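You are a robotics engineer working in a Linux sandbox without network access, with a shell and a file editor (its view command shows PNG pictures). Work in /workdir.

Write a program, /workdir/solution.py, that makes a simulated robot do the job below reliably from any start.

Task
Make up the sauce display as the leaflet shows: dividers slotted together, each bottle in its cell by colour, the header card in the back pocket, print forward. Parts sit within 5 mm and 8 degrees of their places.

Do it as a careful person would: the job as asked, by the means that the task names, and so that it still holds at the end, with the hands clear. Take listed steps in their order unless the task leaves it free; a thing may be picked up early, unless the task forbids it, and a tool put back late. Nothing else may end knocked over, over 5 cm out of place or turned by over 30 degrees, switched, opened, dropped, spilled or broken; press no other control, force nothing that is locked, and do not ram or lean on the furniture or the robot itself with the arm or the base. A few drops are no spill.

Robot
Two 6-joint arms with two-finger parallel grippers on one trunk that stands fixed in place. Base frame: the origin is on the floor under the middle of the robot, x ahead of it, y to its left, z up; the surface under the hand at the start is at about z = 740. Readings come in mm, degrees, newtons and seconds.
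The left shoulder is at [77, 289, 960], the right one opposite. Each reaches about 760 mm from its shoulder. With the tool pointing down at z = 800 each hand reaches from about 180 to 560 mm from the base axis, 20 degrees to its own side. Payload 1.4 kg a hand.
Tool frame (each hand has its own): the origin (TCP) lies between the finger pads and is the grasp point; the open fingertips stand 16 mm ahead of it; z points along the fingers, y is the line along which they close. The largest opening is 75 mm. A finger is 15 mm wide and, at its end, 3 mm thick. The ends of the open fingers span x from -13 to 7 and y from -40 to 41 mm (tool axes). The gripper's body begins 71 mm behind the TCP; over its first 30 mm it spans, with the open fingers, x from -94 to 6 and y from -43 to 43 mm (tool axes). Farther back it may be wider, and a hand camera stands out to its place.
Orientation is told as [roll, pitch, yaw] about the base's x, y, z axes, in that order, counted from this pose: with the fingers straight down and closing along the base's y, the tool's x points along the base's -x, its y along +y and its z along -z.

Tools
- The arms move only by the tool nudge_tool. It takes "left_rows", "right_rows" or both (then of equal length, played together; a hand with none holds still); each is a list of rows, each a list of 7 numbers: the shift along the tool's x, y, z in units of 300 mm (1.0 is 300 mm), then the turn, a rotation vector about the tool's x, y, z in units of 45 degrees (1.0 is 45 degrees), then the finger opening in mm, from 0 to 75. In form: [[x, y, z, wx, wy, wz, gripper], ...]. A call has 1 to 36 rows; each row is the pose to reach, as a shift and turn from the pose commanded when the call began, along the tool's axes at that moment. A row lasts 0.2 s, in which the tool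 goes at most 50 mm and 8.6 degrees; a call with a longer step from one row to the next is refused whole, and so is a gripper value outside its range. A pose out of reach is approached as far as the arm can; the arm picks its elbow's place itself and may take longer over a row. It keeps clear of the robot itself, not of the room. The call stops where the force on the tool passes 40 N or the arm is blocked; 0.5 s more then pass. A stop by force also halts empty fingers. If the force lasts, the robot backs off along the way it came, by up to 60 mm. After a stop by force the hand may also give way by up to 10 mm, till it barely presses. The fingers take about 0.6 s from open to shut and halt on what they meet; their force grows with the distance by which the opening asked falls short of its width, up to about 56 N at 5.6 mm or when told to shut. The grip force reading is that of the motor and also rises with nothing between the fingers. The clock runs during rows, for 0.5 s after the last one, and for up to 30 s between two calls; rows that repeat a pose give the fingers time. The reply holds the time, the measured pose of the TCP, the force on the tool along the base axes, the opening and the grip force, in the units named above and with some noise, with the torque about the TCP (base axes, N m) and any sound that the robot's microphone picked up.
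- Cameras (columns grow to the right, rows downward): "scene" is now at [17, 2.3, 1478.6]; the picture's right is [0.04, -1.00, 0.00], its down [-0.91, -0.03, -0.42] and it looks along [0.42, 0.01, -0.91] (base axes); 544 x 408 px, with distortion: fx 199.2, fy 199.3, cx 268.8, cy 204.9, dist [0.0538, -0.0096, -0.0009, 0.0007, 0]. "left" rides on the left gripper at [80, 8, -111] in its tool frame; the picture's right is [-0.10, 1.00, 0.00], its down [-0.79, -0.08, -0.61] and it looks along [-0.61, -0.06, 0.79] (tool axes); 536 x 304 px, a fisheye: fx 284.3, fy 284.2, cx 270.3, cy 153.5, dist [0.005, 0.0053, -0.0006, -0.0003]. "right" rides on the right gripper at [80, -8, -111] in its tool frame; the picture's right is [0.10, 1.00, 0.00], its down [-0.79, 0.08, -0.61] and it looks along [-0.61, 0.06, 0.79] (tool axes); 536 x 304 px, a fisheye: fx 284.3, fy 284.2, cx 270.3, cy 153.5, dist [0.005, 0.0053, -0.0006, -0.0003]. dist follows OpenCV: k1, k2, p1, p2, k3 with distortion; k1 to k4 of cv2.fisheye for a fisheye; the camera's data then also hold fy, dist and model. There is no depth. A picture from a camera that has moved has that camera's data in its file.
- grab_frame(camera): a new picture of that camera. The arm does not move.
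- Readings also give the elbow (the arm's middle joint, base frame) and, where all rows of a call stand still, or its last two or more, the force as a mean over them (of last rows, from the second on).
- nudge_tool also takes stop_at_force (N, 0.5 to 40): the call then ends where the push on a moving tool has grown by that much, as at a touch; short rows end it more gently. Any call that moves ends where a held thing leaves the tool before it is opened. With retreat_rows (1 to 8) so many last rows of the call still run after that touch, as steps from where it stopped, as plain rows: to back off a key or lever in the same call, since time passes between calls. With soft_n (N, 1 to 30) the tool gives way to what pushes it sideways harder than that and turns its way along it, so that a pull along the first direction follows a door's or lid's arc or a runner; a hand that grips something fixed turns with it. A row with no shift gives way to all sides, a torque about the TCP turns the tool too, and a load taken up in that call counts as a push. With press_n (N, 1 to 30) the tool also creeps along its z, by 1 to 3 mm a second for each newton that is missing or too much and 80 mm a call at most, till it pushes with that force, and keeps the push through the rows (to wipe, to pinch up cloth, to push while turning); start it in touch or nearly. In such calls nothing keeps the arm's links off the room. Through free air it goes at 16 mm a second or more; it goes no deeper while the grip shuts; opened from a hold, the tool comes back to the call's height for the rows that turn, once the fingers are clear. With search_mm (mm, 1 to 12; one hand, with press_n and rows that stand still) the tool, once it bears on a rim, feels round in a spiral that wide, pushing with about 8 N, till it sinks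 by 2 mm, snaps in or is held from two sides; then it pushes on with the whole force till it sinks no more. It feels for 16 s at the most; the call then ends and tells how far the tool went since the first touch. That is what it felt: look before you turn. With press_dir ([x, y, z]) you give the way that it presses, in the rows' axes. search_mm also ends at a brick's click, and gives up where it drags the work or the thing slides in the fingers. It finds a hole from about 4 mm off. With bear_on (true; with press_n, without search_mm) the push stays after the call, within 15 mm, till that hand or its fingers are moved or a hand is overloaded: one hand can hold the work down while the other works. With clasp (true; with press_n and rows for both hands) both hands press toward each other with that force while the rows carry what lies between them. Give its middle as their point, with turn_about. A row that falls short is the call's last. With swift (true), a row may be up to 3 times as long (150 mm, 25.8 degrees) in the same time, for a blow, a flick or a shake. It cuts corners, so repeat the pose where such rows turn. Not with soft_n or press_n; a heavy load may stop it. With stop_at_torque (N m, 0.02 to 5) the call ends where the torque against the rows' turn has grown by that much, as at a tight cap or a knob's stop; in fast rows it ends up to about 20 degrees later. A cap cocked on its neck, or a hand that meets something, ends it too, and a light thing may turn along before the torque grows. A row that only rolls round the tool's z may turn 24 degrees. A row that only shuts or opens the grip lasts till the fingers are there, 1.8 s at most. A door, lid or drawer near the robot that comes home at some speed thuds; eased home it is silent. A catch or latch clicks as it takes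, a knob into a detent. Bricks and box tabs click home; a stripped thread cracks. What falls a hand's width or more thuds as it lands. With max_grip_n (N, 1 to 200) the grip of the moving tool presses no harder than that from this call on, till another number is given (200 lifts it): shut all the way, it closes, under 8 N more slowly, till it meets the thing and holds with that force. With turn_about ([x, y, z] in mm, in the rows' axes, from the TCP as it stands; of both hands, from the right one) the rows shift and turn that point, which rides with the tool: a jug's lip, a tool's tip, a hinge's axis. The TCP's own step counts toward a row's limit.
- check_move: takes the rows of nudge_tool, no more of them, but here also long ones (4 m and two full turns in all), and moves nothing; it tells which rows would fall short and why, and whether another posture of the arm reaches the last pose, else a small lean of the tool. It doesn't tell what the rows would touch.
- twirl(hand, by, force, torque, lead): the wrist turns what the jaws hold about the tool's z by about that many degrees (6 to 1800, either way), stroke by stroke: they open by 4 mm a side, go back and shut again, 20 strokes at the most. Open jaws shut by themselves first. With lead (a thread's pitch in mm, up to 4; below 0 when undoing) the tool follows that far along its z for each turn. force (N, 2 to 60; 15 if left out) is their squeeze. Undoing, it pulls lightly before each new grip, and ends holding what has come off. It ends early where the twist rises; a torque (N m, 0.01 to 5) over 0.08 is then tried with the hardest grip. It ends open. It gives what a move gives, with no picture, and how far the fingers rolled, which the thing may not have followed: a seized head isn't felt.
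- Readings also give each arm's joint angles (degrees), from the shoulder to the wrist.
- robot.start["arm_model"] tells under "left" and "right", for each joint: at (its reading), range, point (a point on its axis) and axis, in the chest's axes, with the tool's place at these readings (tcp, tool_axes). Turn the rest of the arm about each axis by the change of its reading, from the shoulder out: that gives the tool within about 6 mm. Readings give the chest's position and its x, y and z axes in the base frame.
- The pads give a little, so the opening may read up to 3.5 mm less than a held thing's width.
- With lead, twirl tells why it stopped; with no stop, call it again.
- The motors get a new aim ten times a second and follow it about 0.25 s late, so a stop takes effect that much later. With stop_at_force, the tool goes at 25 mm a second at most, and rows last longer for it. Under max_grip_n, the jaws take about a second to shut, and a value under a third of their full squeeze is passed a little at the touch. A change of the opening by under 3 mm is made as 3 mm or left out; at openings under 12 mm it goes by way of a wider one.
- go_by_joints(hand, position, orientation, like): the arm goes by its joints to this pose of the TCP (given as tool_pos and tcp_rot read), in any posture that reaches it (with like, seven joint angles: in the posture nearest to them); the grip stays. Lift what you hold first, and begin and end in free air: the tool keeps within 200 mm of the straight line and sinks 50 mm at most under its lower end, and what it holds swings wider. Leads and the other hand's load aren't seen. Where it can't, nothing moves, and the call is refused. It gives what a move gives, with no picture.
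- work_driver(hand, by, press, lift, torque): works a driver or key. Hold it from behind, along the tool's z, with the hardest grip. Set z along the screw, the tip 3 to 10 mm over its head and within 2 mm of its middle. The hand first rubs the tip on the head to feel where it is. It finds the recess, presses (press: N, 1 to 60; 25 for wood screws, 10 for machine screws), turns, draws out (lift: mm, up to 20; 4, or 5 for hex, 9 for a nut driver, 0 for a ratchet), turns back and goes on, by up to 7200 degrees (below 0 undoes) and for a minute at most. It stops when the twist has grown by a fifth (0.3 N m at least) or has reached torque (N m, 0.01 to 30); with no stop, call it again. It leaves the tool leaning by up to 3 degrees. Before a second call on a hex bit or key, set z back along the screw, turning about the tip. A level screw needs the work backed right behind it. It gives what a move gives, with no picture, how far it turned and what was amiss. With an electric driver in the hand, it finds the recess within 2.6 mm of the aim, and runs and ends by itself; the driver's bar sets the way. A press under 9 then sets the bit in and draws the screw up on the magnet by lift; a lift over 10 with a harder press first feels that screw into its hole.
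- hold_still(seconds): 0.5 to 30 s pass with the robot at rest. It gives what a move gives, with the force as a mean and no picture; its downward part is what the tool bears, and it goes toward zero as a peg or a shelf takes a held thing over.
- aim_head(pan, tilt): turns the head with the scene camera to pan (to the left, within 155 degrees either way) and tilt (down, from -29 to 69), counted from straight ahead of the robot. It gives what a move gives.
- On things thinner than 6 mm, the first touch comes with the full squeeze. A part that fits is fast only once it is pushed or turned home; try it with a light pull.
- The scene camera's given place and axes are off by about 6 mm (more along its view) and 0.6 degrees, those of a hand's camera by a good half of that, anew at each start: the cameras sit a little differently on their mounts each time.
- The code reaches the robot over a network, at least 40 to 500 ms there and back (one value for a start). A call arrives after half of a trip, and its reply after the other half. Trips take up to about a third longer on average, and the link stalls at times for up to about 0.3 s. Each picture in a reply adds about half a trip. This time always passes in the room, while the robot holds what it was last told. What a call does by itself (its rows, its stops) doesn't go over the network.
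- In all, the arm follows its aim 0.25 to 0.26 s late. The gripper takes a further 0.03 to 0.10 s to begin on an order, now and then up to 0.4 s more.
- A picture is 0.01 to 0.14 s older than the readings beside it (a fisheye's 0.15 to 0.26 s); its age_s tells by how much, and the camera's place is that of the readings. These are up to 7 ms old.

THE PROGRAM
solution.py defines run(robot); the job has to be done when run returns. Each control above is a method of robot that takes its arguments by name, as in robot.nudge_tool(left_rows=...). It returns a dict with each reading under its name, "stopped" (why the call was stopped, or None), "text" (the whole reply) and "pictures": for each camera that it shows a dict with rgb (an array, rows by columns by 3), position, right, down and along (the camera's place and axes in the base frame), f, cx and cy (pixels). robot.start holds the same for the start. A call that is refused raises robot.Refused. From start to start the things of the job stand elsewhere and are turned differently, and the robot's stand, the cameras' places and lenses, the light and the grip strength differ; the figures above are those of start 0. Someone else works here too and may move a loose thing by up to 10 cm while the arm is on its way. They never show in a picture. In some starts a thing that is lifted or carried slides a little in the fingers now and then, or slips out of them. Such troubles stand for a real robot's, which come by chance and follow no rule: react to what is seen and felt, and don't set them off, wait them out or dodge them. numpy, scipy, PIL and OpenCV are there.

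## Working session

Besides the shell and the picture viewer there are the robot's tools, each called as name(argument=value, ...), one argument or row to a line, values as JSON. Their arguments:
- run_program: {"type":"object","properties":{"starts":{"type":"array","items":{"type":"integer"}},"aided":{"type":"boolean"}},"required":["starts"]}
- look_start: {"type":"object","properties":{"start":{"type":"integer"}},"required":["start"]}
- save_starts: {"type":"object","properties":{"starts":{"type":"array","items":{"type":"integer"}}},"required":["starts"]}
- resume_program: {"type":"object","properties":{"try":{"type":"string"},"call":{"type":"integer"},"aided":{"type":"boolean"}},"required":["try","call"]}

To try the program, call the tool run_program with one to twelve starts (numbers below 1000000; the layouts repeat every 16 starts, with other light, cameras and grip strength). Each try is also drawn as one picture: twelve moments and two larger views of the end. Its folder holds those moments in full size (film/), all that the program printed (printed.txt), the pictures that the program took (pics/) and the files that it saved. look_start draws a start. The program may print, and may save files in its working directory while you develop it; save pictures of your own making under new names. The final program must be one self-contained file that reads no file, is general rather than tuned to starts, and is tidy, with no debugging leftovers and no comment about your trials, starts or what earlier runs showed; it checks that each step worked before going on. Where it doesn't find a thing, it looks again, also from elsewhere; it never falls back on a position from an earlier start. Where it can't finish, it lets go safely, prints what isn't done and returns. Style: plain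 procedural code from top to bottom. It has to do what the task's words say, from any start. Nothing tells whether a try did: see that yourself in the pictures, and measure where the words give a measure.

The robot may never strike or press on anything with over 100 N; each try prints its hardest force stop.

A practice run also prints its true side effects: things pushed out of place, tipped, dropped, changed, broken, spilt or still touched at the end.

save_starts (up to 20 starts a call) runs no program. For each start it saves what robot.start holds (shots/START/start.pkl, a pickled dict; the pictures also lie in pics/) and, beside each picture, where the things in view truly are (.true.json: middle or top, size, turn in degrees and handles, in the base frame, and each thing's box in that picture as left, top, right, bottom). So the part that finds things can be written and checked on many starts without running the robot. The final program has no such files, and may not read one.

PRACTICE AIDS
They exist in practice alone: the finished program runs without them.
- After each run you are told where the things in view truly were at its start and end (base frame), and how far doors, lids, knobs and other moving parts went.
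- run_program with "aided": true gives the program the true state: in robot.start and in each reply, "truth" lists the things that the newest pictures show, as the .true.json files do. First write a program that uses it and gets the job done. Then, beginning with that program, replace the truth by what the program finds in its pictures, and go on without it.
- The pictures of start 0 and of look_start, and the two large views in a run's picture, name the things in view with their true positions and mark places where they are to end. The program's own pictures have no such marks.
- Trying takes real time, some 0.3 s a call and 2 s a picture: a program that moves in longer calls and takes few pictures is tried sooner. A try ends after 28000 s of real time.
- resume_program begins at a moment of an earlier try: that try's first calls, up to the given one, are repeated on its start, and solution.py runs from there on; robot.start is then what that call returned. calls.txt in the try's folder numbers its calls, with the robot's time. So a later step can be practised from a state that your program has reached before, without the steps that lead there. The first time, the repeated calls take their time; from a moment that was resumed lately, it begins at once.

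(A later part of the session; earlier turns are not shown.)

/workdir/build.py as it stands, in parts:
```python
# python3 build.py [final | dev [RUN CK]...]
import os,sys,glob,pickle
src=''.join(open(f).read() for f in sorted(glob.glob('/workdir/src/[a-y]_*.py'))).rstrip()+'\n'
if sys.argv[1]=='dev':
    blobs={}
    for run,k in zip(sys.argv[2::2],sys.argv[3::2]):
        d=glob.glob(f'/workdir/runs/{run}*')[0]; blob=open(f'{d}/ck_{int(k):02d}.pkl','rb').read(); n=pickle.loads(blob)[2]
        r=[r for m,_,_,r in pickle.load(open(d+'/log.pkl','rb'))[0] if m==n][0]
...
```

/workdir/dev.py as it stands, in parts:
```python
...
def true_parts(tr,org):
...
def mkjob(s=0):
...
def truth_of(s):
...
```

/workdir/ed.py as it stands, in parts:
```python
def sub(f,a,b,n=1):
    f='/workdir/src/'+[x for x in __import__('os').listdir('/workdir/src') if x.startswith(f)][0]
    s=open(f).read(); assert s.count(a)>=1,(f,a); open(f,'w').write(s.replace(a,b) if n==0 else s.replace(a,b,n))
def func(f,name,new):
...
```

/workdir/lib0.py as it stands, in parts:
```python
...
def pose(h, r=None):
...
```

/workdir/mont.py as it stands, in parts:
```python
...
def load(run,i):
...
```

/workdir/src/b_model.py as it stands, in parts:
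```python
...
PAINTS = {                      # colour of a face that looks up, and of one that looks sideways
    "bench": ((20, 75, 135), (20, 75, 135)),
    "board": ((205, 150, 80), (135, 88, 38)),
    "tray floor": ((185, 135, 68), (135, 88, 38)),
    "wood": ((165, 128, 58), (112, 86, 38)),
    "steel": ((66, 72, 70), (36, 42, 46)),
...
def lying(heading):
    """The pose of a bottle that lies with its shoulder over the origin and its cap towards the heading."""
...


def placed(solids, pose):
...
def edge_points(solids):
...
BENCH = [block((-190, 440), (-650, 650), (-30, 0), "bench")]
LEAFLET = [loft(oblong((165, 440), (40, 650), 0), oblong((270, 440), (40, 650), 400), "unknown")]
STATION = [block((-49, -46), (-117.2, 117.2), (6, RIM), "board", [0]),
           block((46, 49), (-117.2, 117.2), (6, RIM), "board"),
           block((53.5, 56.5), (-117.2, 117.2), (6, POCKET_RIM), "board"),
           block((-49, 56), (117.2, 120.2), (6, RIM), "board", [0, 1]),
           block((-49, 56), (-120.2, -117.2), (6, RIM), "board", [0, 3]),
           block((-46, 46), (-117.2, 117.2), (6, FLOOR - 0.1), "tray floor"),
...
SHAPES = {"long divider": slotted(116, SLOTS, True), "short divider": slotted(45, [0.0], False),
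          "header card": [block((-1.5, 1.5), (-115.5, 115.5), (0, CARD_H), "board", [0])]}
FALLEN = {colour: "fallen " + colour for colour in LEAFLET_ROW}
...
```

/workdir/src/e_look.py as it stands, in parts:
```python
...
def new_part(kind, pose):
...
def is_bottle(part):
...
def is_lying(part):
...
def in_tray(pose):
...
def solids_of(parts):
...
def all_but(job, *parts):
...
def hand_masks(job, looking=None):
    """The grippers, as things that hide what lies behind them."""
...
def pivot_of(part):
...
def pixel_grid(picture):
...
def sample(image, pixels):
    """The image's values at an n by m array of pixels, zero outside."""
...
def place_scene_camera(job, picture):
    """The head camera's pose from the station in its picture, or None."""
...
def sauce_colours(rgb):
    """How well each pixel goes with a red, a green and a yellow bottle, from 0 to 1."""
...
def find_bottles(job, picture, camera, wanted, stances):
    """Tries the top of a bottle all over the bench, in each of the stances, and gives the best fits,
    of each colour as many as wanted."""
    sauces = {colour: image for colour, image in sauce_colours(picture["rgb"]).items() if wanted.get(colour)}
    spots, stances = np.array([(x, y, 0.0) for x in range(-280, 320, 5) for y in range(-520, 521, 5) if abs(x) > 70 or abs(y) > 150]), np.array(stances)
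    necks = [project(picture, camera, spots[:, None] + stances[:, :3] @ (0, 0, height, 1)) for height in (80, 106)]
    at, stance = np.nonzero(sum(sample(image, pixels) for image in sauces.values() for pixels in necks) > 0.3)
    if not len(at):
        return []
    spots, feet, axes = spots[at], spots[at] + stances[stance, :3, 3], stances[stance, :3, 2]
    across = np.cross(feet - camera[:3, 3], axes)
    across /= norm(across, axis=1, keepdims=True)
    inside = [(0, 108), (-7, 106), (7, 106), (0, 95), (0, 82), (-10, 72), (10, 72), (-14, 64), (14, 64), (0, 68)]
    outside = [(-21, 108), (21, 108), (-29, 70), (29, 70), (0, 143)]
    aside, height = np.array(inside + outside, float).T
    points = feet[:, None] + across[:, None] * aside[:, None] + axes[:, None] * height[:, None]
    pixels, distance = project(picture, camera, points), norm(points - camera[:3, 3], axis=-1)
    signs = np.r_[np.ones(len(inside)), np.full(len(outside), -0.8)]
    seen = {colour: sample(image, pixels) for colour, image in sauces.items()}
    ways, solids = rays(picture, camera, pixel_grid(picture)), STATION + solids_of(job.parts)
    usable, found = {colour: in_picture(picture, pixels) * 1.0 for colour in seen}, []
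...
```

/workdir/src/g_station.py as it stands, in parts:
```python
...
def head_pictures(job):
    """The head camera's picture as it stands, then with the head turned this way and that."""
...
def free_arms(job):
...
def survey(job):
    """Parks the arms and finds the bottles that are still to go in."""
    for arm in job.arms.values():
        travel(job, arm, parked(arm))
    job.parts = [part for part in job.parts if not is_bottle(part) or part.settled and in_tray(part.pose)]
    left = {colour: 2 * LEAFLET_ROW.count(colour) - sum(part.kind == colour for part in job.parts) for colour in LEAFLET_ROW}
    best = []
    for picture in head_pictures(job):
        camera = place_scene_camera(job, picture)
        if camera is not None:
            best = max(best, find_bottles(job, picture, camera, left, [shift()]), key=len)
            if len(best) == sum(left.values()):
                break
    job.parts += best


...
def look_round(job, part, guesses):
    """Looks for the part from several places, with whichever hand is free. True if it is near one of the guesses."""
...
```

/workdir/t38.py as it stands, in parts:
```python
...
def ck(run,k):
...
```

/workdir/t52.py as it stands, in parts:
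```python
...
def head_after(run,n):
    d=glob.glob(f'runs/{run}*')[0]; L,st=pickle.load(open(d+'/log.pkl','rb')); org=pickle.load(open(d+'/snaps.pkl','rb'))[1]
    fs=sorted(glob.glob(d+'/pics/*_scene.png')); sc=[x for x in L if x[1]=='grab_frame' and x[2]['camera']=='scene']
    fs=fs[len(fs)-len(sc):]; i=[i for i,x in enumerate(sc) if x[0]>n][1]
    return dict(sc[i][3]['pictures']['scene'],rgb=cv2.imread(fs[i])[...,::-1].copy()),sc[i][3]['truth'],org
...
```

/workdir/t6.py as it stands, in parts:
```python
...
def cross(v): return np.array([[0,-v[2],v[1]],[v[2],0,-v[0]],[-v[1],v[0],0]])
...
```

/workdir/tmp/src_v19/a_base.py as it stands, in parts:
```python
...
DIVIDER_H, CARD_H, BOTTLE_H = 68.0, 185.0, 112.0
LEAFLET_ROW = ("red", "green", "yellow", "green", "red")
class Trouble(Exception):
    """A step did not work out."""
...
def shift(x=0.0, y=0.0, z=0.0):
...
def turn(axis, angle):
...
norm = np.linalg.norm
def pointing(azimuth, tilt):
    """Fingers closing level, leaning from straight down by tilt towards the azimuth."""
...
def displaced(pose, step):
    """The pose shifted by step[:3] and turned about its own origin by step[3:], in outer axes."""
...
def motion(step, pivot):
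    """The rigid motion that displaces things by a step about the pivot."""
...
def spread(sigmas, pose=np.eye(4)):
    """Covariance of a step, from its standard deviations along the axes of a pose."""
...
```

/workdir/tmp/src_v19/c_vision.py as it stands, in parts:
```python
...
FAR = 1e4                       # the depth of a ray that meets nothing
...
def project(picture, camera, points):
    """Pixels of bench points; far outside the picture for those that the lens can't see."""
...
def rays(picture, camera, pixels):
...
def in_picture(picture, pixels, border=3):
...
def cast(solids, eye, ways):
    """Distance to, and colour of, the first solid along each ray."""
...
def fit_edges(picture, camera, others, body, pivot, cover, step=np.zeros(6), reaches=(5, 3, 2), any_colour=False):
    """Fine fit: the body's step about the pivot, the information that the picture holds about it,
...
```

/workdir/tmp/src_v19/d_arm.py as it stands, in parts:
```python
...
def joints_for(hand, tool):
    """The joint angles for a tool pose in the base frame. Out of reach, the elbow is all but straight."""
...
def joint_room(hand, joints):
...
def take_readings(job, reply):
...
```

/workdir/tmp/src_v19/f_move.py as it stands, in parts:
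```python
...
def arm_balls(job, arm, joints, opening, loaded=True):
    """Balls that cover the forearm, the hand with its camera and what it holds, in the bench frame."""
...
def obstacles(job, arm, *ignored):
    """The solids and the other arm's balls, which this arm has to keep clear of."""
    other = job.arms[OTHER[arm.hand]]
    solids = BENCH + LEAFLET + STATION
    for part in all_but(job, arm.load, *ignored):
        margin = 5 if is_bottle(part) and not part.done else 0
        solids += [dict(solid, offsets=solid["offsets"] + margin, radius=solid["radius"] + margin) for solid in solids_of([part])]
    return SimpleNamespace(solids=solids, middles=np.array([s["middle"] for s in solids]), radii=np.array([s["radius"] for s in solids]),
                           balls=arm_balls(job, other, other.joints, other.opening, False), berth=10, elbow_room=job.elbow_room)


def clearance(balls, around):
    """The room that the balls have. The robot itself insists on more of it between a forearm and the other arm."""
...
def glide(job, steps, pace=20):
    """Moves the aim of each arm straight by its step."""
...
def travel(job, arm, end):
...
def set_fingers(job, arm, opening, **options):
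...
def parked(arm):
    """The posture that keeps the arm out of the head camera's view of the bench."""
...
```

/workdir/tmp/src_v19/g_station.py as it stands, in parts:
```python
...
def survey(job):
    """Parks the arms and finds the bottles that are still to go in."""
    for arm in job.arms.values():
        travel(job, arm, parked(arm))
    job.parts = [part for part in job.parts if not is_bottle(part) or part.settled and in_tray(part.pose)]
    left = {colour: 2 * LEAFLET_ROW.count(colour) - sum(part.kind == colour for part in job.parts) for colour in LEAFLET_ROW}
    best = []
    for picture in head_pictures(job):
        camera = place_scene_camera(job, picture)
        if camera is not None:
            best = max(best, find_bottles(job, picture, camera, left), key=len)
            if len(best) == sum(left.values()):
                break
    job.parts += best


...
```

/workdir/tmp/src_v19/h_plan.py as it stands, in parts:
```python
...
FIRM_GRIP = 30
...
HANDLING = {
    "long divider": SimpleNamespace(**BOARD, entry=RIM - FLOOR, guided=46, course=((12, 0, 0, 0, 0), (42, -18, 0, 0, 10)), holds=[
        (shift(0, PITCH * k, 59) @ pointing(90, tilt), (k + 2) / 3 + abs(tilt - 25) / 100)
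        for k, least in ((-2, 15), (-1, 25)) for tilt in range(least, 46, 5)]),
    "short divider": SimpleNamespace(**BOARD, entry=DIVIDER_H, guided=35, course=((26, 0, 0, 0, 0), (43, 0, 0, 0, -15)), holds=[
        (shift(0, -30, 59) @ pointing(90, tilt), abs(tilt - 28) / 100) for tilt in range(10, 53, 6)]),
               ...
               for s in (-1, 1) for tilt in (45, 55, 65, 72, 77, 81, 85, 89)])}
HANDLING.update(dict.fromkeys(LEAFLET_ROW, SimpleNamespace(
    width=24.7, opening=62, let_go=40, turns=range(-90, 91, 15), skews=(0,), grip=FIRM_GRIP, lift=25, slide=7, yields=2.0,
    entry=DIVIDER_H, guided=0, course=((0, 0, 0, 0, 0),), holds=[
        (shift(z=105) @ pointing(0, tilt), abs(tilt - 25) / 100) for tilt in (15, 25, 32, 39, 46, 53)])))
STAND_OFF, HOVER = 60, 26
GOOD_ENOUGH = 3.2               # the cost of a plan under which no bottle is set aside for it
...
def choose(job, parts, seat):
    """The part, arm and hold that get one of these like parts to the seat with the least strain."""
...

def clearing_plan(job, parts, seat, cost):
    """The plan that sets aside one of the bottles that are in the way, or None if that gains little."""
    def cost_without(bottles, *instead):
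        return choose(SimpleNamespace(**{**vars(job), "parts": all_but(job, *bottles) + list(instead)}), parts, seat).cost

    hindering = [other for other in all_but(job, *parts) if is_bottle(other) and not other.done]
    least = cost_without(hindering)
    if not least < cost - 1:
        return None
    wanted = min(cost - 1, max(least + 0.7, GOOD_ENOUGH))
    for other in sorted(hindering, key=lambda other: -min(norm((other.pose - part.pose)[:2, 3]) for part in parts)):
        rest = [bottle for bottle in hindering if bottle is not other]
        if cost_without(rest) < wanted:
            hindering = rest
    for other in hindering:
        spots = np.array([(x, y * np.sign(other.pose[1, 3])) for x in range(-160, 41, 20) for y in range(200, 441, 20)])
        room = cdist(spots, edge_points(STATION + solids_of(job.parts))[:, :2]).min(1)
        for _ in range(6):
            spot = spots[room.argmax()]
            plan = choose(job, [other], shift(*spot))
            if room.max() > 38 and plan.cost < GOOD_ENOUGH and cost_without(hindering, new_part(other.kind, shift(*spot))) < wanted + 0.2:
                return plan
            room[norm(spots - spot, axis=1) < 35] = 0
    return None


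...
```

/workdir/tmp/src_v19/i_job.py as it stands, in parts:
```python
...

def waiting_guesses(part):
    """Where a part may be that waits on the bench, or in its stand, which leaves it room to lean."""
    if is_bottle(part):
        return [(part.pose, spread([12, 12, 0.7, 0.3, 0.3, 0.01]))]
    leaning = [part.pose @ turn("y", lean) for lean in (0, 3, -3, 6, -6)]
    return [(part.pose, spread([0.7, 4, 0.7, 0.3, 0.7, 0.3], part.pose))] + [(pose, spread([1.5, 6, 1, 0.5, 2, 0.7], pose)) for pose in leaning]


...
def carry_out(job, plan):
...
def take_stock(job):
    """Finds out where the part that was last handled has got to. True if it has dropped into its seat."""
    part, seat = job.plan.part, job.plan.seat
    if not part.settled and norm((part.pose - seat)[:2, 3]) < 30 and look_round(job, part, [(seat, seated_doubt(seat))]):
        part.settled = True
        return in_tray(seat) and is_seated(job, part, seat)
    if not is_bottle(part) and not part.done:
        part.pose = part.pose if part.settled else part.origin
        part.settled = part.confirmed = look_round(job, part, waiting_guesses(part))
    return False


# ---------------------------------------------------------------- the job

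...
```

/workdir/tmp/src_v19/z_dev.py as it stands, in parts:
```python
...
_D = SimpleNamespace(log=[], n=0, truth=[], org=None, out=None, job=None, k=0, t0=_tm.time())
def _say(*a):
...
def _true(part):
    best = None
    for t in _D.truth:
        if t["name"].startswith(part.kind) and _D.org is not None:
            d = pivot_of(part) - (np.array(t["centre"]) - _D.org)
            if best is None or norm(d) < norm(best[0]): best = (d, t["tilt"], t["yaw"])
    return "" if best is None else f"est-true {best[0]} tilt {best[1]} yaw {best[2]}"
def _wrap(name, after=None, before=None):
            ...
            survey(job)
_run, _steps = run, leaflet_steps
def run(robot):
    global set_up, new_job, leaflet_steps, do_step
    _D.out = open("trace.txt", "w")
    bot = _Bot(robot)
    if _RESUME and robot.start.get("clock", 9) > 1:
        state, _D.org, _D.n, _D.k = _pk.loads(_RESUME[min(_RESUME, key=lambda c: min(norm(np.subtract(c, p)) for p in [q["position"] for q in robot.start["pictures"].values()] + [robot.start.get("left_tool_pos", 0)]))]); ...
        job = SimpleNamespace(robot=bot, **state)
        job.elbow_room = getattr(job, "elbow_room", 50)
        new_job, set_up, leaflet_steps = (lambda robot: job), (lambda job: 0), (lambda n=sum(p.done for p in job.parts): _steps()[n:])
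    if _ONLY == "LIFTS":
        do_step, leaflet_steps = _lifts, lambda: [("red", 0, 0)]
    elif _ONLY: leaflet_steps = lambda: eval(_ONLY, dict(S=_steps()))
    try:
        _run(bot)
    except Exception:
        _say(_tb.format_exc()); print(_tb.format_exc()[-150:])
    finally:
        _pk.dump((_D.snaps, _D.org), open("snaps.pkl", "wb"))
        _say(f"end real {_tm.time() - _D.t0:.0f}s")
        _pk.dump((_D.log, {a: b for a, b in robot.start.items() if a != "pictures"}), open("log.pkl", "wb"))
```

View /workdir/tmp/o.png

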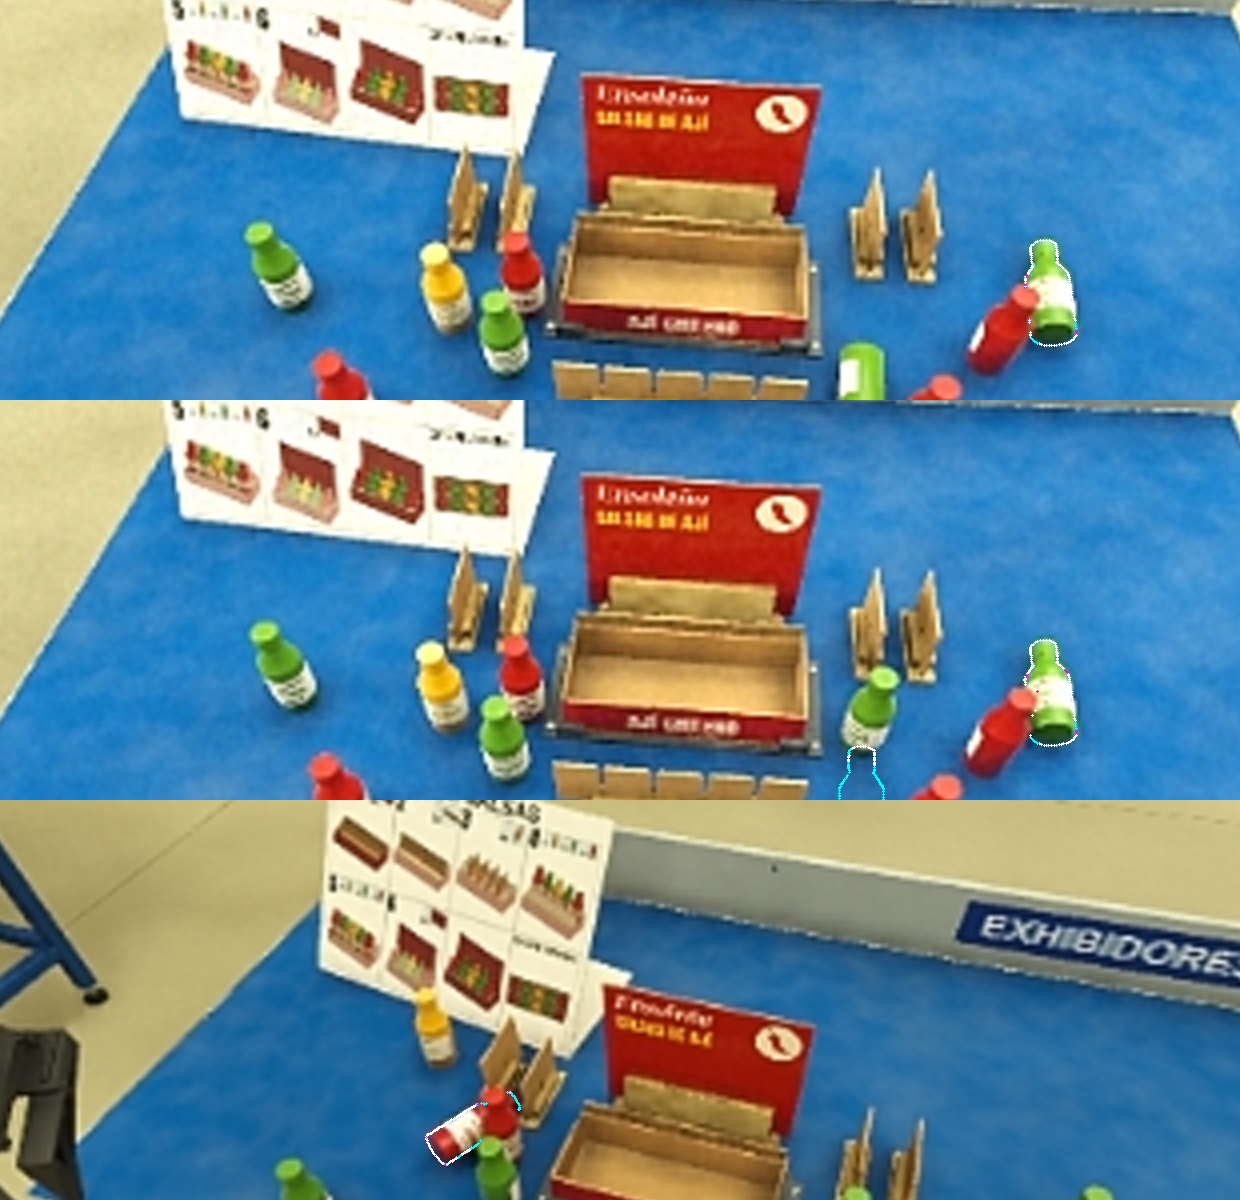

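```bash
cd /workdir; sed -i "s|fs=sorted(glob.glob(d+'/pics/\*_scene.png'))|fs=sorted(glob.glob(d+'/pics/*_scene.png'),key=lambda f:int(f.split('/')[-1].split('_')[0]))|" t52.py; python3 t52.py | grep LY; cat > e5.py <<'E'
from ed import *
sub('e','''(-14, 64), (14, 64), (0, 68)]''','''(-14, 64), (14, 64), (0, 68), (-11, 7), (11, 7)]''')
sub('e','''for height in (80, 106)]''','''for height in (7, 80, 106)]''')
E
python3 e5.py;  python3 t52.py | cut -c1-150; grep -l "find_bottles" t*.py
```

```text
70 green LY  | [-86.  36.] ax 0.00 [  0.61   0.35 121.   556.  ] | [-39.  41.] ax 0.17 [    0.71     0.34   143.   18145.  ] 0.6s
70 green LY  | [-37.  11.] ax 0.00 [  0.8    0.45 199.   606.  ] | [10. -1.] ax -1.00 [    0.83     0.71   193.   20155.  ] 0.5s
70 green LY  | [-89.  39.] ax 0.00 [  0.59   0.25 123.   606.  ] | [-33.  40.] ax 0.05 [    0.71     0.31   136.   20155.  ] 0.5s
104 red LY  | [-88. -19.] ax 0.00 [   0.6     0.32  227.   2560.  ] | [-65.  -5.] ax 0.26 [    0.63     0.51   141.   67950.  ] 0.9s
70 red     | [-1. -0.] ax 1.00 [   0.78    0.77  218.   4019.  ] | [11. 10.] ax 0.00 [     0.71      0.65    200.   102186.  ] 0.9s
70 red     | [-2. -0.] ax 1.00 [   0.71    0.77  136.   4019.  ] | [22.  8.] ax 0.00 [     0.78      0.67    133.   102186.  ] 0.8s
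70 green     | [-0.  0.] ax 1.00 [  0.71   0.52 164.   968.  ] | [61. 13.] ax 0.00 [    0.82     0.41   133.   27523.  ] 0.5s
70 green     | [-2. -0.] ax 1.00 [  0.71   0.73 212.   968.  ] | [24. 20.] ax 0.00 [    0.74     0.73   215.   27523.  ] 0.5s
70 yellow     | [-0. -0.] ax 1.00 [   0.82    1.    192.   3444.  ] | [ 25. -23.] ax 0.00 [    0.71     0.44   169.   95924.  ] 0.9s
70 yellow     | [-1. -0.] ax 1.00 [   0.71    0.9   226.   3444.  ] | [49. 15.] ax 0.00 [    0.74     0.43   198.   95924.  ] 0.8s
70 green     | [0. 0.] ax 1.00 [  0.71   0.62 159.   968.  ] | [22. -8.] ax 0.00 [    0.71     0.6    214.   27523.  ] 0.5s
70 green LY  | [-86.  37.] ax 0.00 [  0.52   0.33 120.   968.  ] | [ 2. -1.] ax 1.00 [    0.68     0.79   163.   27523.  ] 0.5s
70 red     | [-1.  1.] ax 1.00 [   0.71    0.8   161.   4019.  ] | [ 35. -26.] ax 0.00 [     0.77      0.49    173.   102186.  ] 1.0s
70 red     | [1. 0.] ax 1.00 [   0.81    0.75  156.   4019.  ] | [ 37. -26.] ax 0.00 [     0.82      0.49    158.   102186.  ] 0.8s
70 red     | [-1. -1.] ax 1.00 [   0.79    0.85  222.   4038.  ] | [11.  9.] ax 0.00 [     0.71      0.63    200.   102299.  ] 1.0s
70 red     | [-2. -2.] ax 1.00 [   0.73    0.7   151.   4038.  ] | [22.  7.] ax 0.00 [     0.79      0.71    129.   102299.  ] 0.7s
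70 green     | [0. 1.] ax 1.00 [   0.71    0.57  164.   1034.  ] | [63. 13.] ax 0.00 [    0.82     0.45   133.   30797.  ] 0.5s
70 green     | [-1. -1.] ax 1.00 [   0.71    0.74  212.   1034.  ] | [25. 20.] ax 0.00 [    0.71     0.72   214.   30797.  ] 0.5s
70 yellow     | [ 1. -1.] ax 1.00 [   0.8     0.99  198.   3442.  ] | [ 25. -23.] ax 0.00 [    0.71     0.45   163.   96293.  ] 0.8s
70 yellow     | [-1. -1.] ax 1.00 [   0.7     0.91  226.   3442.  ] | [48. 15.] ax 0.00 [    0.74     0.44   199.   96293.  ] 0.8s
70 green LY  | [-37.  11.] ax 0.00 [   0.76    0.46  199.   1034.  ] | [ 8. -1.] ax -1.00 [    0.84     0.76   193.   30797.  ] 0.6s
70 green LY  | [-89.  39.] ax 0.00 [   0.51    0.26  123.   1034.  ] | [ 1. -1.] ax 1.00 [    0.66     0.78   144.   30797.  ] 0.6s
70 red     | [-1.  1.] ax 1.00 [   0.71    0.76  161.   4038.  ] | [ 36. -26.] ax 0.00 [     0.75      0.51    166.   102299.  ] 0.9s
70 red     | [ 1. -0.] ax 1.00 [   0.82    0.75  156.   4038.  ] | [ 36. -25.] ax 0.00 [     0.82      0.42    135.   102299.  ] 0.9s
104 red LY  | [-88. -19.] ax 0.00 [   0.52    0.32  227.   3691.  ] | [ 4. -1.] ax 1.00 [    0.62     0.75   136.   93564.  ] 0.8s
104 red     | [ 3. -1.] ax 1.00 [   0.52    0.53   87.   3691.  ] | [42. 16.] ax 0.00 [    0.5      0.53    95.   93564.  ] 1.7s
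104 green     | [3. 1.] ax 1.00 [  0.84   0.54 204.   965.  ] | [31. 20.] ax 0.00 [    0.83     0.45   165.   32059.  ] 0.6s
104 green     | [ 0. -2.] ax 1.00 [  0.86   0.76 198.   965.  ] | [18. 26.] ax 0.00 [    0.8      0.43   158.   32059.  ] 0.6s
104 yellow     | [-1. -0.] ax 1.00 [   0.77    0.89  193.   3717.  ] | [ 3. -3.] ax 0.00 [     0.7       0.46    179.   108700.  ] 1.1s
104 yellow     | [-3. -4.] ax 1.00 [   0.72    0.77  106.   3717.  ] | [52. 45.] ax 0.00 [     0.78      0.51     63.   108700.  ] 0.9s
104 green     | [1. 0.] ax 1.00 [  0.71   0.65 173.   965.  ] | [49. -6.] ax 0.00 [    0.76     0.35   176.   32059.  ] 0.6s
104 green     | [0. 1.] ax 1.00 [  0.78   0.87 202.   965.  ] | [ 30. -15.] ax 0.00 [    0.78     0.84   191.   32059.  ] 0.6s
104 red     | [2. 1.] ax 1.00 [   0.84    0.67  160.   3691.  ] | [36.  3.] ax 0.00 [    0.71     0.34   170.   93564.  ] 0.8s
104 red     | [-1. -0.] ax 1.00 [   0.8     0.84  211.   3691.  ] | [48. -1.] ax 0.00 [    0.71     0.34   184.   93564.  ] 0.9s
t17.py
t24.py
t52.py
```

```bash
cd /workdir; cat > e5.py <<'E'
from ed import *
func('e','find_bottles','''
def bottle_probes(picture, camera, sauces, fallen):
    """The places and stances in which a bottle may be where the picture shows a sauce's colour. For each,
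    points that would lie inside its outline and points just outside it; and +1 or a penalty for each such point."""
    spots = np.array([(x, y, 0.0) for x in range(-280, 320, 5) for y in range(-520, 521, 5) if abs(x) > 70 or abs(y) > 150])
    stances = np.array([lying(heading) for heading in range(0, 360, 15)] if fallen else [shift()])
    on_axis = [project(picture, camera, spots[:, None] + stances[:, :3] @ (0, 0, height, 1)) for height in (7, 75, 106)]
    spot, stance = np.nonzero(sum(sample(image, pixels) for image in sauces.values() for pixels in on_axis) > 0.3)
    spots, stances = spots[spot], stances[stance]
    inside = [(0, 108), (-7, 106), (7, 106), (0, 95), (0, 82), (-10, 72), (10, 72), (-14, 64), (14, 64), (0, 68)]
    inside += [(-11, 7), (11, 7)] * fallen
    outside = [(-21, 108), (21, 108), (-29, 70), (29, 70), (0, 143)]
    aside, height = np.array(inside + outside, float).T[..., None]
    feet, axes = (spots + stances[:, :3, 3])[:, None], stances[:, None, :3, 2]
    across = np.cross(feet - camera[:3, 3], axes)
    points = feet + across / norm(across, axis=-1, keepdims=True) * aside + axes * height
    return spots, stances, points, np.r_[np.ones(len(inside)), np.full(len(outside), -0.8)]


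def find_bottles(job, picture, camera, wanted, fallen=False):
    """Tries a standing or a fallen bottle all over the bench, and gives the best fits, of each colour as many as wanted."""
    sauces = {colour: image for colour, image in sauce_colours(picture["rgb"]).items() if colour in wanted}
    spots, stances, points, signs = bottle_probes(picture, camera, sauces, fallen)
    if not len(spots):
        return []
    pixels, distance = project(picture, camera, points), norm(points - camera[:3, 3], axis=-1)
    seen = {colour: sample(image, pixels) for colour, image in sauces.items()}
    ways, solids = rays(picture, camera, pixel_grid(picture)), STATION + solids_of(job.parts)
    usable, found = {colour: in_picture(picture, pixels) * 1.0 for colour in seen}, []
    while len(found) < sum(wanted.values()):
        depth, colours = cast(solids, camera[:3, 3], ways)
        clear = sample(depth.astype(np.float32), pixels) > distance
        if found:
            colours[depth < FAR] = PAINTS[found[-1].kind][0]
        alike = sauce_colours(colours)
        for colour in seen:
            usable[colour] *= clear * (1 - sample(cv2.dilate(alike[colour], np.ones((3, 3))), pixels))
        scores = {colour: (seen[colour] * usable[colour]) @ signs / (usable[colour] @ (signs > 0) + 2) for colour in seen}
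        colour = max((c for c in scores if sum(part.kind == c for part in found) < wanted[c]), key=lambda c: scores[c].max())
        best = scores[colour].argmax()
        if scores[colour][best] < 0.5:
            break
        near = norm(spots - spots[best], axis=1)
        spot = np.average(spots, 0, (near < 20) * (scores[colour] - scores[colour][best] + 0.1).clip(0))
        others = BENCH + LEAFLET + STATION + solids_of(job.parts + found) + hand_masks(job)
        exact = fit_edges(picture, camera, others, placed(SHAPES[colour], shift(*spot) @ stances[best]), spot,
                          spread([8, 8, 0.01, 0.01, 0.01, 10 if fallen else 0.01]), reaches=(2, 2, 2), any_colour=True)
        if exact.share > 0.25:
            found.append(new_part(colour, motion(exact.step, spot) @ shift(*spot) @ stances[best]))
            solids = solids_of(found[-1:])
        for weights in usable.values():
            weights[near < (38 if exact.share > 0.25 else 15)] = 0
    return found
''')
func('g','survey','''
def park(job):
    for arm in free_arms(job):
        travel(job, arm, parked(arm))


def survey(job):
    """Parks the arms and finds the standing bottles that are still to go in."""
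    park(job)
    job.parts = [part for part in job.parts if not is_bottle(part) or part.settled and (in_tray(part.pose) or is_lying(part))]
    left = {colour: 2 * LEAFLET_ROW.count(colour) - sum(part.kind.endswith(colour) for part in job.parts) for colour in LEAFLET_ROW}
    best = []
    for picture in head_pictures(job):
        camera = place_scene_camera(job, picture)
        if camera is not None:
            best = max(best, find_bottles(job, picture, camera, left), key=len)
            if len(best) == sum(left.values()):
                break
    job.parts += best
''')
sub('i','''def waiting_guesses(part):
    """Where a part may be that waits on the bench, or in its stand, which leaves it room to lean."""
    if is_bottle(part):
        return [(part.pose, spread([12, 12, 0.7, 0.3, 0.3, 0.01]))]''','''def waiting_guesses(part):
    """Where a part may be that waits on the bench, or in its stand, which leaves it room to lean."""
    if is_bottle(part):
        return [(part.pose, spread([12, 12, 0.7, 0.3, 0.3, 8 if is_lying(part) else 0.01]))]''')
sub('h','''HANDLING.update(dict.fromkeys(LEAFLET_ROW, SimpleNamespace(
    width=24.7, opening=62, let_go=40, turns=range(-90, 91, 15), skews=(0,), grip=FIRM_GRIP, lift=25, slide=7, yields=2.0,
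    entry=DIVIDER_H, guided=0, course=((0, 0, 0, 0, 0),), holds=[
        (shift(z=105) @ pointing(0, tilt), abs(tilt - 25) / 100) for tilt in (15, 25, 32, 39, 46, 53)])))''',
'''BOTTLE = dict(skews=(0,), grip=FIRM_GRIP, lift=25, slide=7, yields=2.0, entry=DIVIDER_H, guided=0, course=((0, 0, 0, 0, 0),))
HANDLING.update(dict.fromkeys(LEAFLET_ROW, SimpleNamespace(**BOTTLE, width=24.7, opening=62, let_go=40, turns=range(-90, 91, 15), holds=[
    (shift(z=105) @ pointing(0, tilt), abs(tilt - 25) / 100) for tilt in (15, 25, 32, 39, 46, 53)])))
HANDLING.update(dict.fromkeys(FALLEN.values(), SimpleNamespace(**BOTTLE, width=41.0, opening=58, let_go=58, turns=(0,), holds=[
    (shift(-2, 0, 57) @ pointing(0, tilt) @ turn("z", roll), 0) for tilt in range(40, 141, 10) for roll in (0, 180)])))''')
sub('h','''def clearing_plan(job, parts, seat, cost):
    """The plan that sets aside one of the bottles that are in the way, or None if that gains little."""
    def cost_without(bottles, *instead):
        return choose(SimpleNamespace(**{**vars(job), "parts": all_but(job, *bottles) + list(instead)}), parts, seat).cost

    hindering = [other for other in all_but(job, *parts) if is_bottle(other) and not other.done]
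''','''def without(job, parts, *instead):
    """The job as it would be without some parts, and with others instead."""
    return SimpleNamespace(**{**vars(job), "parts": all_but(job, *parts) + list(instead)})


def loose_bottles(job, *but):
    return [part for part in all_but(job, *but) if part.kind in LEAFLET_ROW and not part.done]


def room_at(parts, spots):
    return cdist(spots, edge_points(STATION + solids_of(parts))[:, :2]).min(1)


def righting_seat(job, part):
    """Where and how to set a fallen bottle down: upright or, if the wrist can't do that in one go,
    lying with its cap more towards the robot."""
    spots = np.array([(x, y * np.sign(part.pose[1, 3])) for x in (-110, -60, -10) for y in range(200, 441, 60)])
    spots = spots[np.argsort(-room_at(all_but(job, part), spots))[:6]]
    stances = [(turn("z", angle), 0) for angle in range(0, 360, 30)]
    stances += [(lying(heading), 4 + abs(heading - 180) / 30) for heading in range(90, 271, 30)]
    for scene in (job, without(job, loose_bottles(job))):
        options = [(choose(scene, [part], shift(*spot) @ stance).cost + dislike, shift(*spot) @ stance)
                   for spot, (stance, dislike) in product(spots, stances)]
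        cost, seat = min(options, key=lambda option: option[0])
        if cost < np.inf:
            return seat
    raise Trouble("the fallen bottle is not within reach")


def clearing_plan(job, parts, seat, cost):
    """The plan that sets aside one of the bottles that are in the way, or None if that gains little."""
    def cost_without(bottles, *instead):
        return choose(without(job, bottles, *instead), parts, seat).cost

    hindering = loose_bottles(job, *parts)
''')
sub('h','''room = cdist(spots, edge_points(STATION + solids_of(job.parts))[:, :2]).min(1)''','''room = room_at(job.parts, spots)''')
func('i','put','''
def seek_bottle(job, colour):
    """Looks for a bottle that is missing and may have fallen over: from the head, and then from near by."""
    park(job)
    for picture in head_pictures(job):
        camera = place_scene_camera(job, picture)
        finds = [find for fallen in (False, True) if camera is not None for find in find_bottles(job, picture, camera, {colour: 1}, fallen)]
        for part in finds[::-1]:
            guesses = [guess for find in finds for guess in waiting_guesses(find)]
            if look_round(job, part, guesses):
                job.parts.append(new_part(FALLEN[colour] if is_lying(part) else colour, part.pose))
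                return
        park(job)


def waiting(job, kind):
    """The parts of this kind that are still to go in; those that sit badly in the tray come first."""
    parts = [part for part in job.parts if part.kind == kind and part.settled and not part.done]
    return [part for part in parts if in_tray(part.pose)] or parts


def put(job, kind, seat):
    """Sets a part of this kind in its seat. Before that, bottles that are in the way are set aside,
    and a fallen one is stood up when no other is left."""
    for errands in range(8):
        if len(free_arms(job)) == 2:
            survey(job)
        if kind in FALLEN and not waiting(job, kind) + waiting(job, FALLEN[kind]):
            seek_bottle(job, kind)
        parts = waiting(job, kind) or waiting(job, FALLEN.get(kind))
        if not parts:
            raise Trouble("no such part is to be seen")
        goal = seat if parts[0].kind == kind else righting_seat(job, parts[0])
        plan = choose(job, parts, goal)
        clearing = errands < 4 and plan.cost > GOOD_ENOUGH and clearing_plan(job, parts, goal, plan.cost)
        if not clearing and plan.cost == np.inf:
            break
        carry_out(job, clearing or plan)
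        if goal is seat and not clearing:
            return
    job.elbow_room = max(job.elbow_room - 15, 0)
    raise Trouble("the part is not within reach")
''')
sub('i','''        part.settled = part.confirmed = look_round(job, part, waiting_guesses(part))
    return False''','''        part.settled = part.confirmed = look_round(job, part, waiting_guesses(part))
    elif is_bottle(part) and not (part.settled and in_tray(part.pose)):
        job.parts, job.plan = all_but(job, part), None
        seek_bottle(job, part.kind.split()[-1])
    return False''')
sub('g','find_bottles(job, picture, camera, left, [shift()])','find_bottles(job, picture, camera, left)') if 'left, [shift()]' in open('src/g_station.py').read() else 0
E
python3 e5.py; cat t24.py | head -30
```

```text
from dev import *
import dev
OLD={"red":((205,45,38),(130,14,14)),"green":((95,150,38),(42,88,16)),"yellow":((230,175,40),(165,110,12))}
D=[]
for s in range(16):
    st=pickle.load(open(f'shots/{s}/start.pkl','rb')); T,org=truth_of(s); p=st['pictures']['scene']
    job=mkjob(); take_readings(job,st); job.base=shift(*-org); D.append((job,p,place_scene_camera(job,p),[(k,x) for k,x in true_parts(T,org) if k in LEAFLET_ROW]))
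def ev(a):
    mix,top,gl=a
    for c,(t,sd) in OLD.items():
        B=bottle(c); t=np.array(t); sd=np.array(sd)
        for i,o in enumerate(B): o['colours'][:]=sd+(t-sd)*mix[i]; o['glossy']=gl
        if top: B[-1]['colours'][-1]=t
        SHAPES[c]=B
    E=[]
    for job,p,cam,B in D:
        for f in find_bottles(job,p,cam,dict(red=4,green=4,yellow=2)):
            E.append(min([norm(x[:2,3]-f.pose[:2,3]) for k,x in B if k==f.kind]))
    E=np.array(E); return f'{a} good {(E<6).sum()} mid {((E>=6)&(E<30)).sum()} false {(E>=30).sum()} pct {np.percentile(E[E<6],[50,90])}'
from multiprocessing import Pool
print('\n'.join(Pool(2).map(ev,[((.3,)*4,0,True),((.3,)*4,0,False),((.3,)*4,1,False),((.3,)*4,1,True),((0,)*4,1,False),((0,.45,0,0),1,False)],1)))
```

```bash
cd /workdir; cat > e5.py <<'E'
from ed import *
sub('i','''        for part in finds[::-1]:
            guesses = [guess for find in finds for guess in waiting_guesses(find)]
            if look_round(job, part, guesses):''','''        for i, part in enumerate(finds):
            if look_round(job, part, [guess for find in finds[i:] for guess in waiting_guesses(find)]):''')
sub('z','''_run, _steps = run, leaflet_steps''','''_D.dice = np.random.default_rng(int(_tm.time())); _D.drops = 0
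def _drop(job, arm, seat):
    part = arm.load
    if _ONLY == "DROP" and part.kind in LEAFLET_ROW and in_tray(seat) and not job.mishaps and part.pose[0, 3] > -115 and _D.dice.random() < 0.6 and _D.drops < 3 and _D.dropped != _D.k:
        for _ in range(20):
            a = _D.dice.uniform(0, 2 * np.pi); step = np.array([0, 0, 45, 22 * np.cos(a), 22 * np.sin(a), 0])
            q = joints_for(arm.hand, displaced(arm.aim, step))
            if joint_room(arm.hand, q).min() > 3 and clearance(arm_balls(job, arm, q, 62), obstacles(job, arm)) > 5:
                _D.drops += 1; _D.dropped = _D.k
                glide(job, [(arm, step)]); set_fingers(job, arm, 62); set_fingers(job, arm, 62); set_fingers(job, arm, 0)
                raise Trouble("dev drop")
_D.dropped = -1
_wrap("set_in", before=_drop)
_wrap("seek_bottle", lambda r, job, c: _say("sought", c, job.parts[-1].kind, pivot_of(job.parts[-1]), job.parts[-1].pose[:3, 2], _true(job.parts[-1])))
_wrap("righting_seat", lambda r, *a: _say("righting", r[:3, 3], r[:3, 2], r[:3, 0]))
_run, _steps = run, leaflet_steps''')
sub('z','''    elif _ONLY: leaflet''','''    elif _ONLY and _ONLY != "DROP": leaflet''')
sub('z','''if t["name"].startswith(part.kind) and''','''if t["name"].startswith(part.kind.replace("fallen ", "")) and''')
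E
python3 e5.py; cat > t54.py <<'E'
from dev import *
E=[]
for s in range(16):
    st=pickle.load(open(f'shots/{s}/start.pkl','rb')); T,org=truth_of(s); p=st['pictures']['scene']
    job=mkjob(); take_readings(job,st); job.base=shift(*-org); cam=place_scene_camera(job,p); B=[(k,x) for k,x in true_parts(T,org) if k in LEAFLET_ROW]
    for f in find_bottles(job,p,cam,dict(red=4,green=4,yellow=2)): E.append(min([norm(x[:2,3]-f.pose[:2,3]) for k,x in B if k==f.kind]))
E=np.array(E); print(f'good {(E<6).sum()} mid {((E>=6)&(E<30)).sum()} false {(E>=30).sum()} pct {np.percentile(E[E<6],[50,90])}', f.pose)
E
python3 t54.py; sed 's|/workdir/src/|/workdir/tmp/src_v19/|' dev.py > tmp/dev19.py; sed 's/from dev import/from dev19 import/' t54.py > tmp/t54o.py; PYTHONPATH=/workdir python3 tmp/t54o.py
cat > t55.py <<'E'
from t38 import *
job=ck('020_start104',14)
for x,y,h in ((35,-372,0),(-100,330,30),(20,246,-30),(-115,-174,180),(-150,200,0)):
    part=new_part('fallen red',shift(x,y)@lying(h)); j=without(job,[p for p in loose_bottles(job) if norm(p.pose[:2,3]-(x,y))<90],part); s=''; t=time.time()
    for i in range(3):
        try: seat=righting_seat(j,part)
        except Trouble as e: s+=str(e); break
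        plan=choose(j,[part],seat); s+=f' > {seat[:3,3].round()} {seat[:3,2]} cost {plan.cost:.1f}'+(f' tilt {np.degrees(np.arccos(-plan.hold[2,2])):.0f} {plan.arm.hand[0]}' if plan.cost<99 else ''); part.pose=seat
        if not is_lying(part): break
    print((x,y,h),s,'%.0fs'%(time.time()-t))
E
python3 t55.py
```

```text
good 135 mid 5 false 2 pct [0.89 2.24] [[   1.     -0.      0.   -125.18]
 [   0.      1.     -0.    319.01]
 [  -0.      0.      1.      0.  ]
 [   0.      0.      0.      1.  ]]
(35, -372, 0)  > [ -45. -238.   20.] [-0.87  0.5   0.  ] cost 3.3 tilt 100 r > [-110. -440.    0.] [0. 0. 1.] cost 1.6 tilt 40 r 71s
(-100, 330, 30)  > [-110.  440.    0.] [0. 0. 1.] cost 1.7 tilt 80 l 32s
(20, 246, -30)  > [-110.  380.    0.] [0. 0. 1.] cost 4.7 tilt 90 l 29s
(-115, -174, 180)  > [-110. -440.    0.] [0. 0. 1.] cost 1.4 tilt 40 r 29s
(-150, 200, 0)  > [-110.  440.    0.] [0. 0. 1.] cost 1.4 tilt 80 l 27sTraceback (most recent call last):
  File "/workdir/tmp/t54o.py", line 1, in <module>
    from dev19 import *
  File "/workdir/tmp/dev19.py", line 3, in <module>
    for f in sorted(glob.glob('/workdir/tmp/src_v19/[a-y]_*.py')): exec(compile(open(f).read(),f,'exec'))
                                                                   ~~~~^^^^^^^^^^^^^^^^^^^^^^^^^^^^^^^^^^
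  File "/workdir/tmp/src_v19/a_base.py", line 12, in <module>
    import cv2
ModuleNotFoundError: No module named 'cv2'
```

```bash
cd /workdir; cat > e5.py <<'E'
from ed import *
sub('f','''    solids = BENCH + LEAFLET + STATION
''','''    solids = BENCH + placed(BENCH, shift(-150)) + LEAFLET + STATION
''')
E
python3 e5.py; PYTHONPATH=$PYTHONPATH:/workdir python3 tmp/t54o.py | head -1 & python3 t55.py; wait
```

```text
good 135 mid 5 false 2 pct [0.89 2.24] [[   1.      0.      0.   -125.18]
(35, -372, 0)  > [ -45. -238.   20.] [-0.87  0.5   0.  ] cost 3.3 tilt 100 r > [-110. -440.    0.] [0. 0. 1.] cost 1.6 tilt 40 r 60s
(-100, 330, 30)  > [-45. 402.  20.] [-0.87  0.5   0.  ] cost 2.8 tilt 90 l > [-10. 440.   0.] [0. 0. 1.] cost 1.5 tilt 50 l 54s
(20, 246, -30)  > [-45. 402.  20.] [-0.87  0.5   0.  ] cost 3.4 tilt 100 l > [-10. 440.   0.] [0. 0. 1.] cost 1.5 tilt 50 l 52s
(-115, -174, 180)  > [-110. -440.    0.] [0. 0. 1.] cost 1.4 tilt 40 r 29s
(-150, 200, 0)  > [-45. 402.  20.] [-0.87  0.5   0.  ] cost 2.8 tilt 90 l > [-10. 440.   0.] [0. 0. 1.] cost 1.5 tilt 50 l 55s
```

```bash
cd /workdir; ONLY=DROP python3 build.py dev
```

```text
(no output)
```

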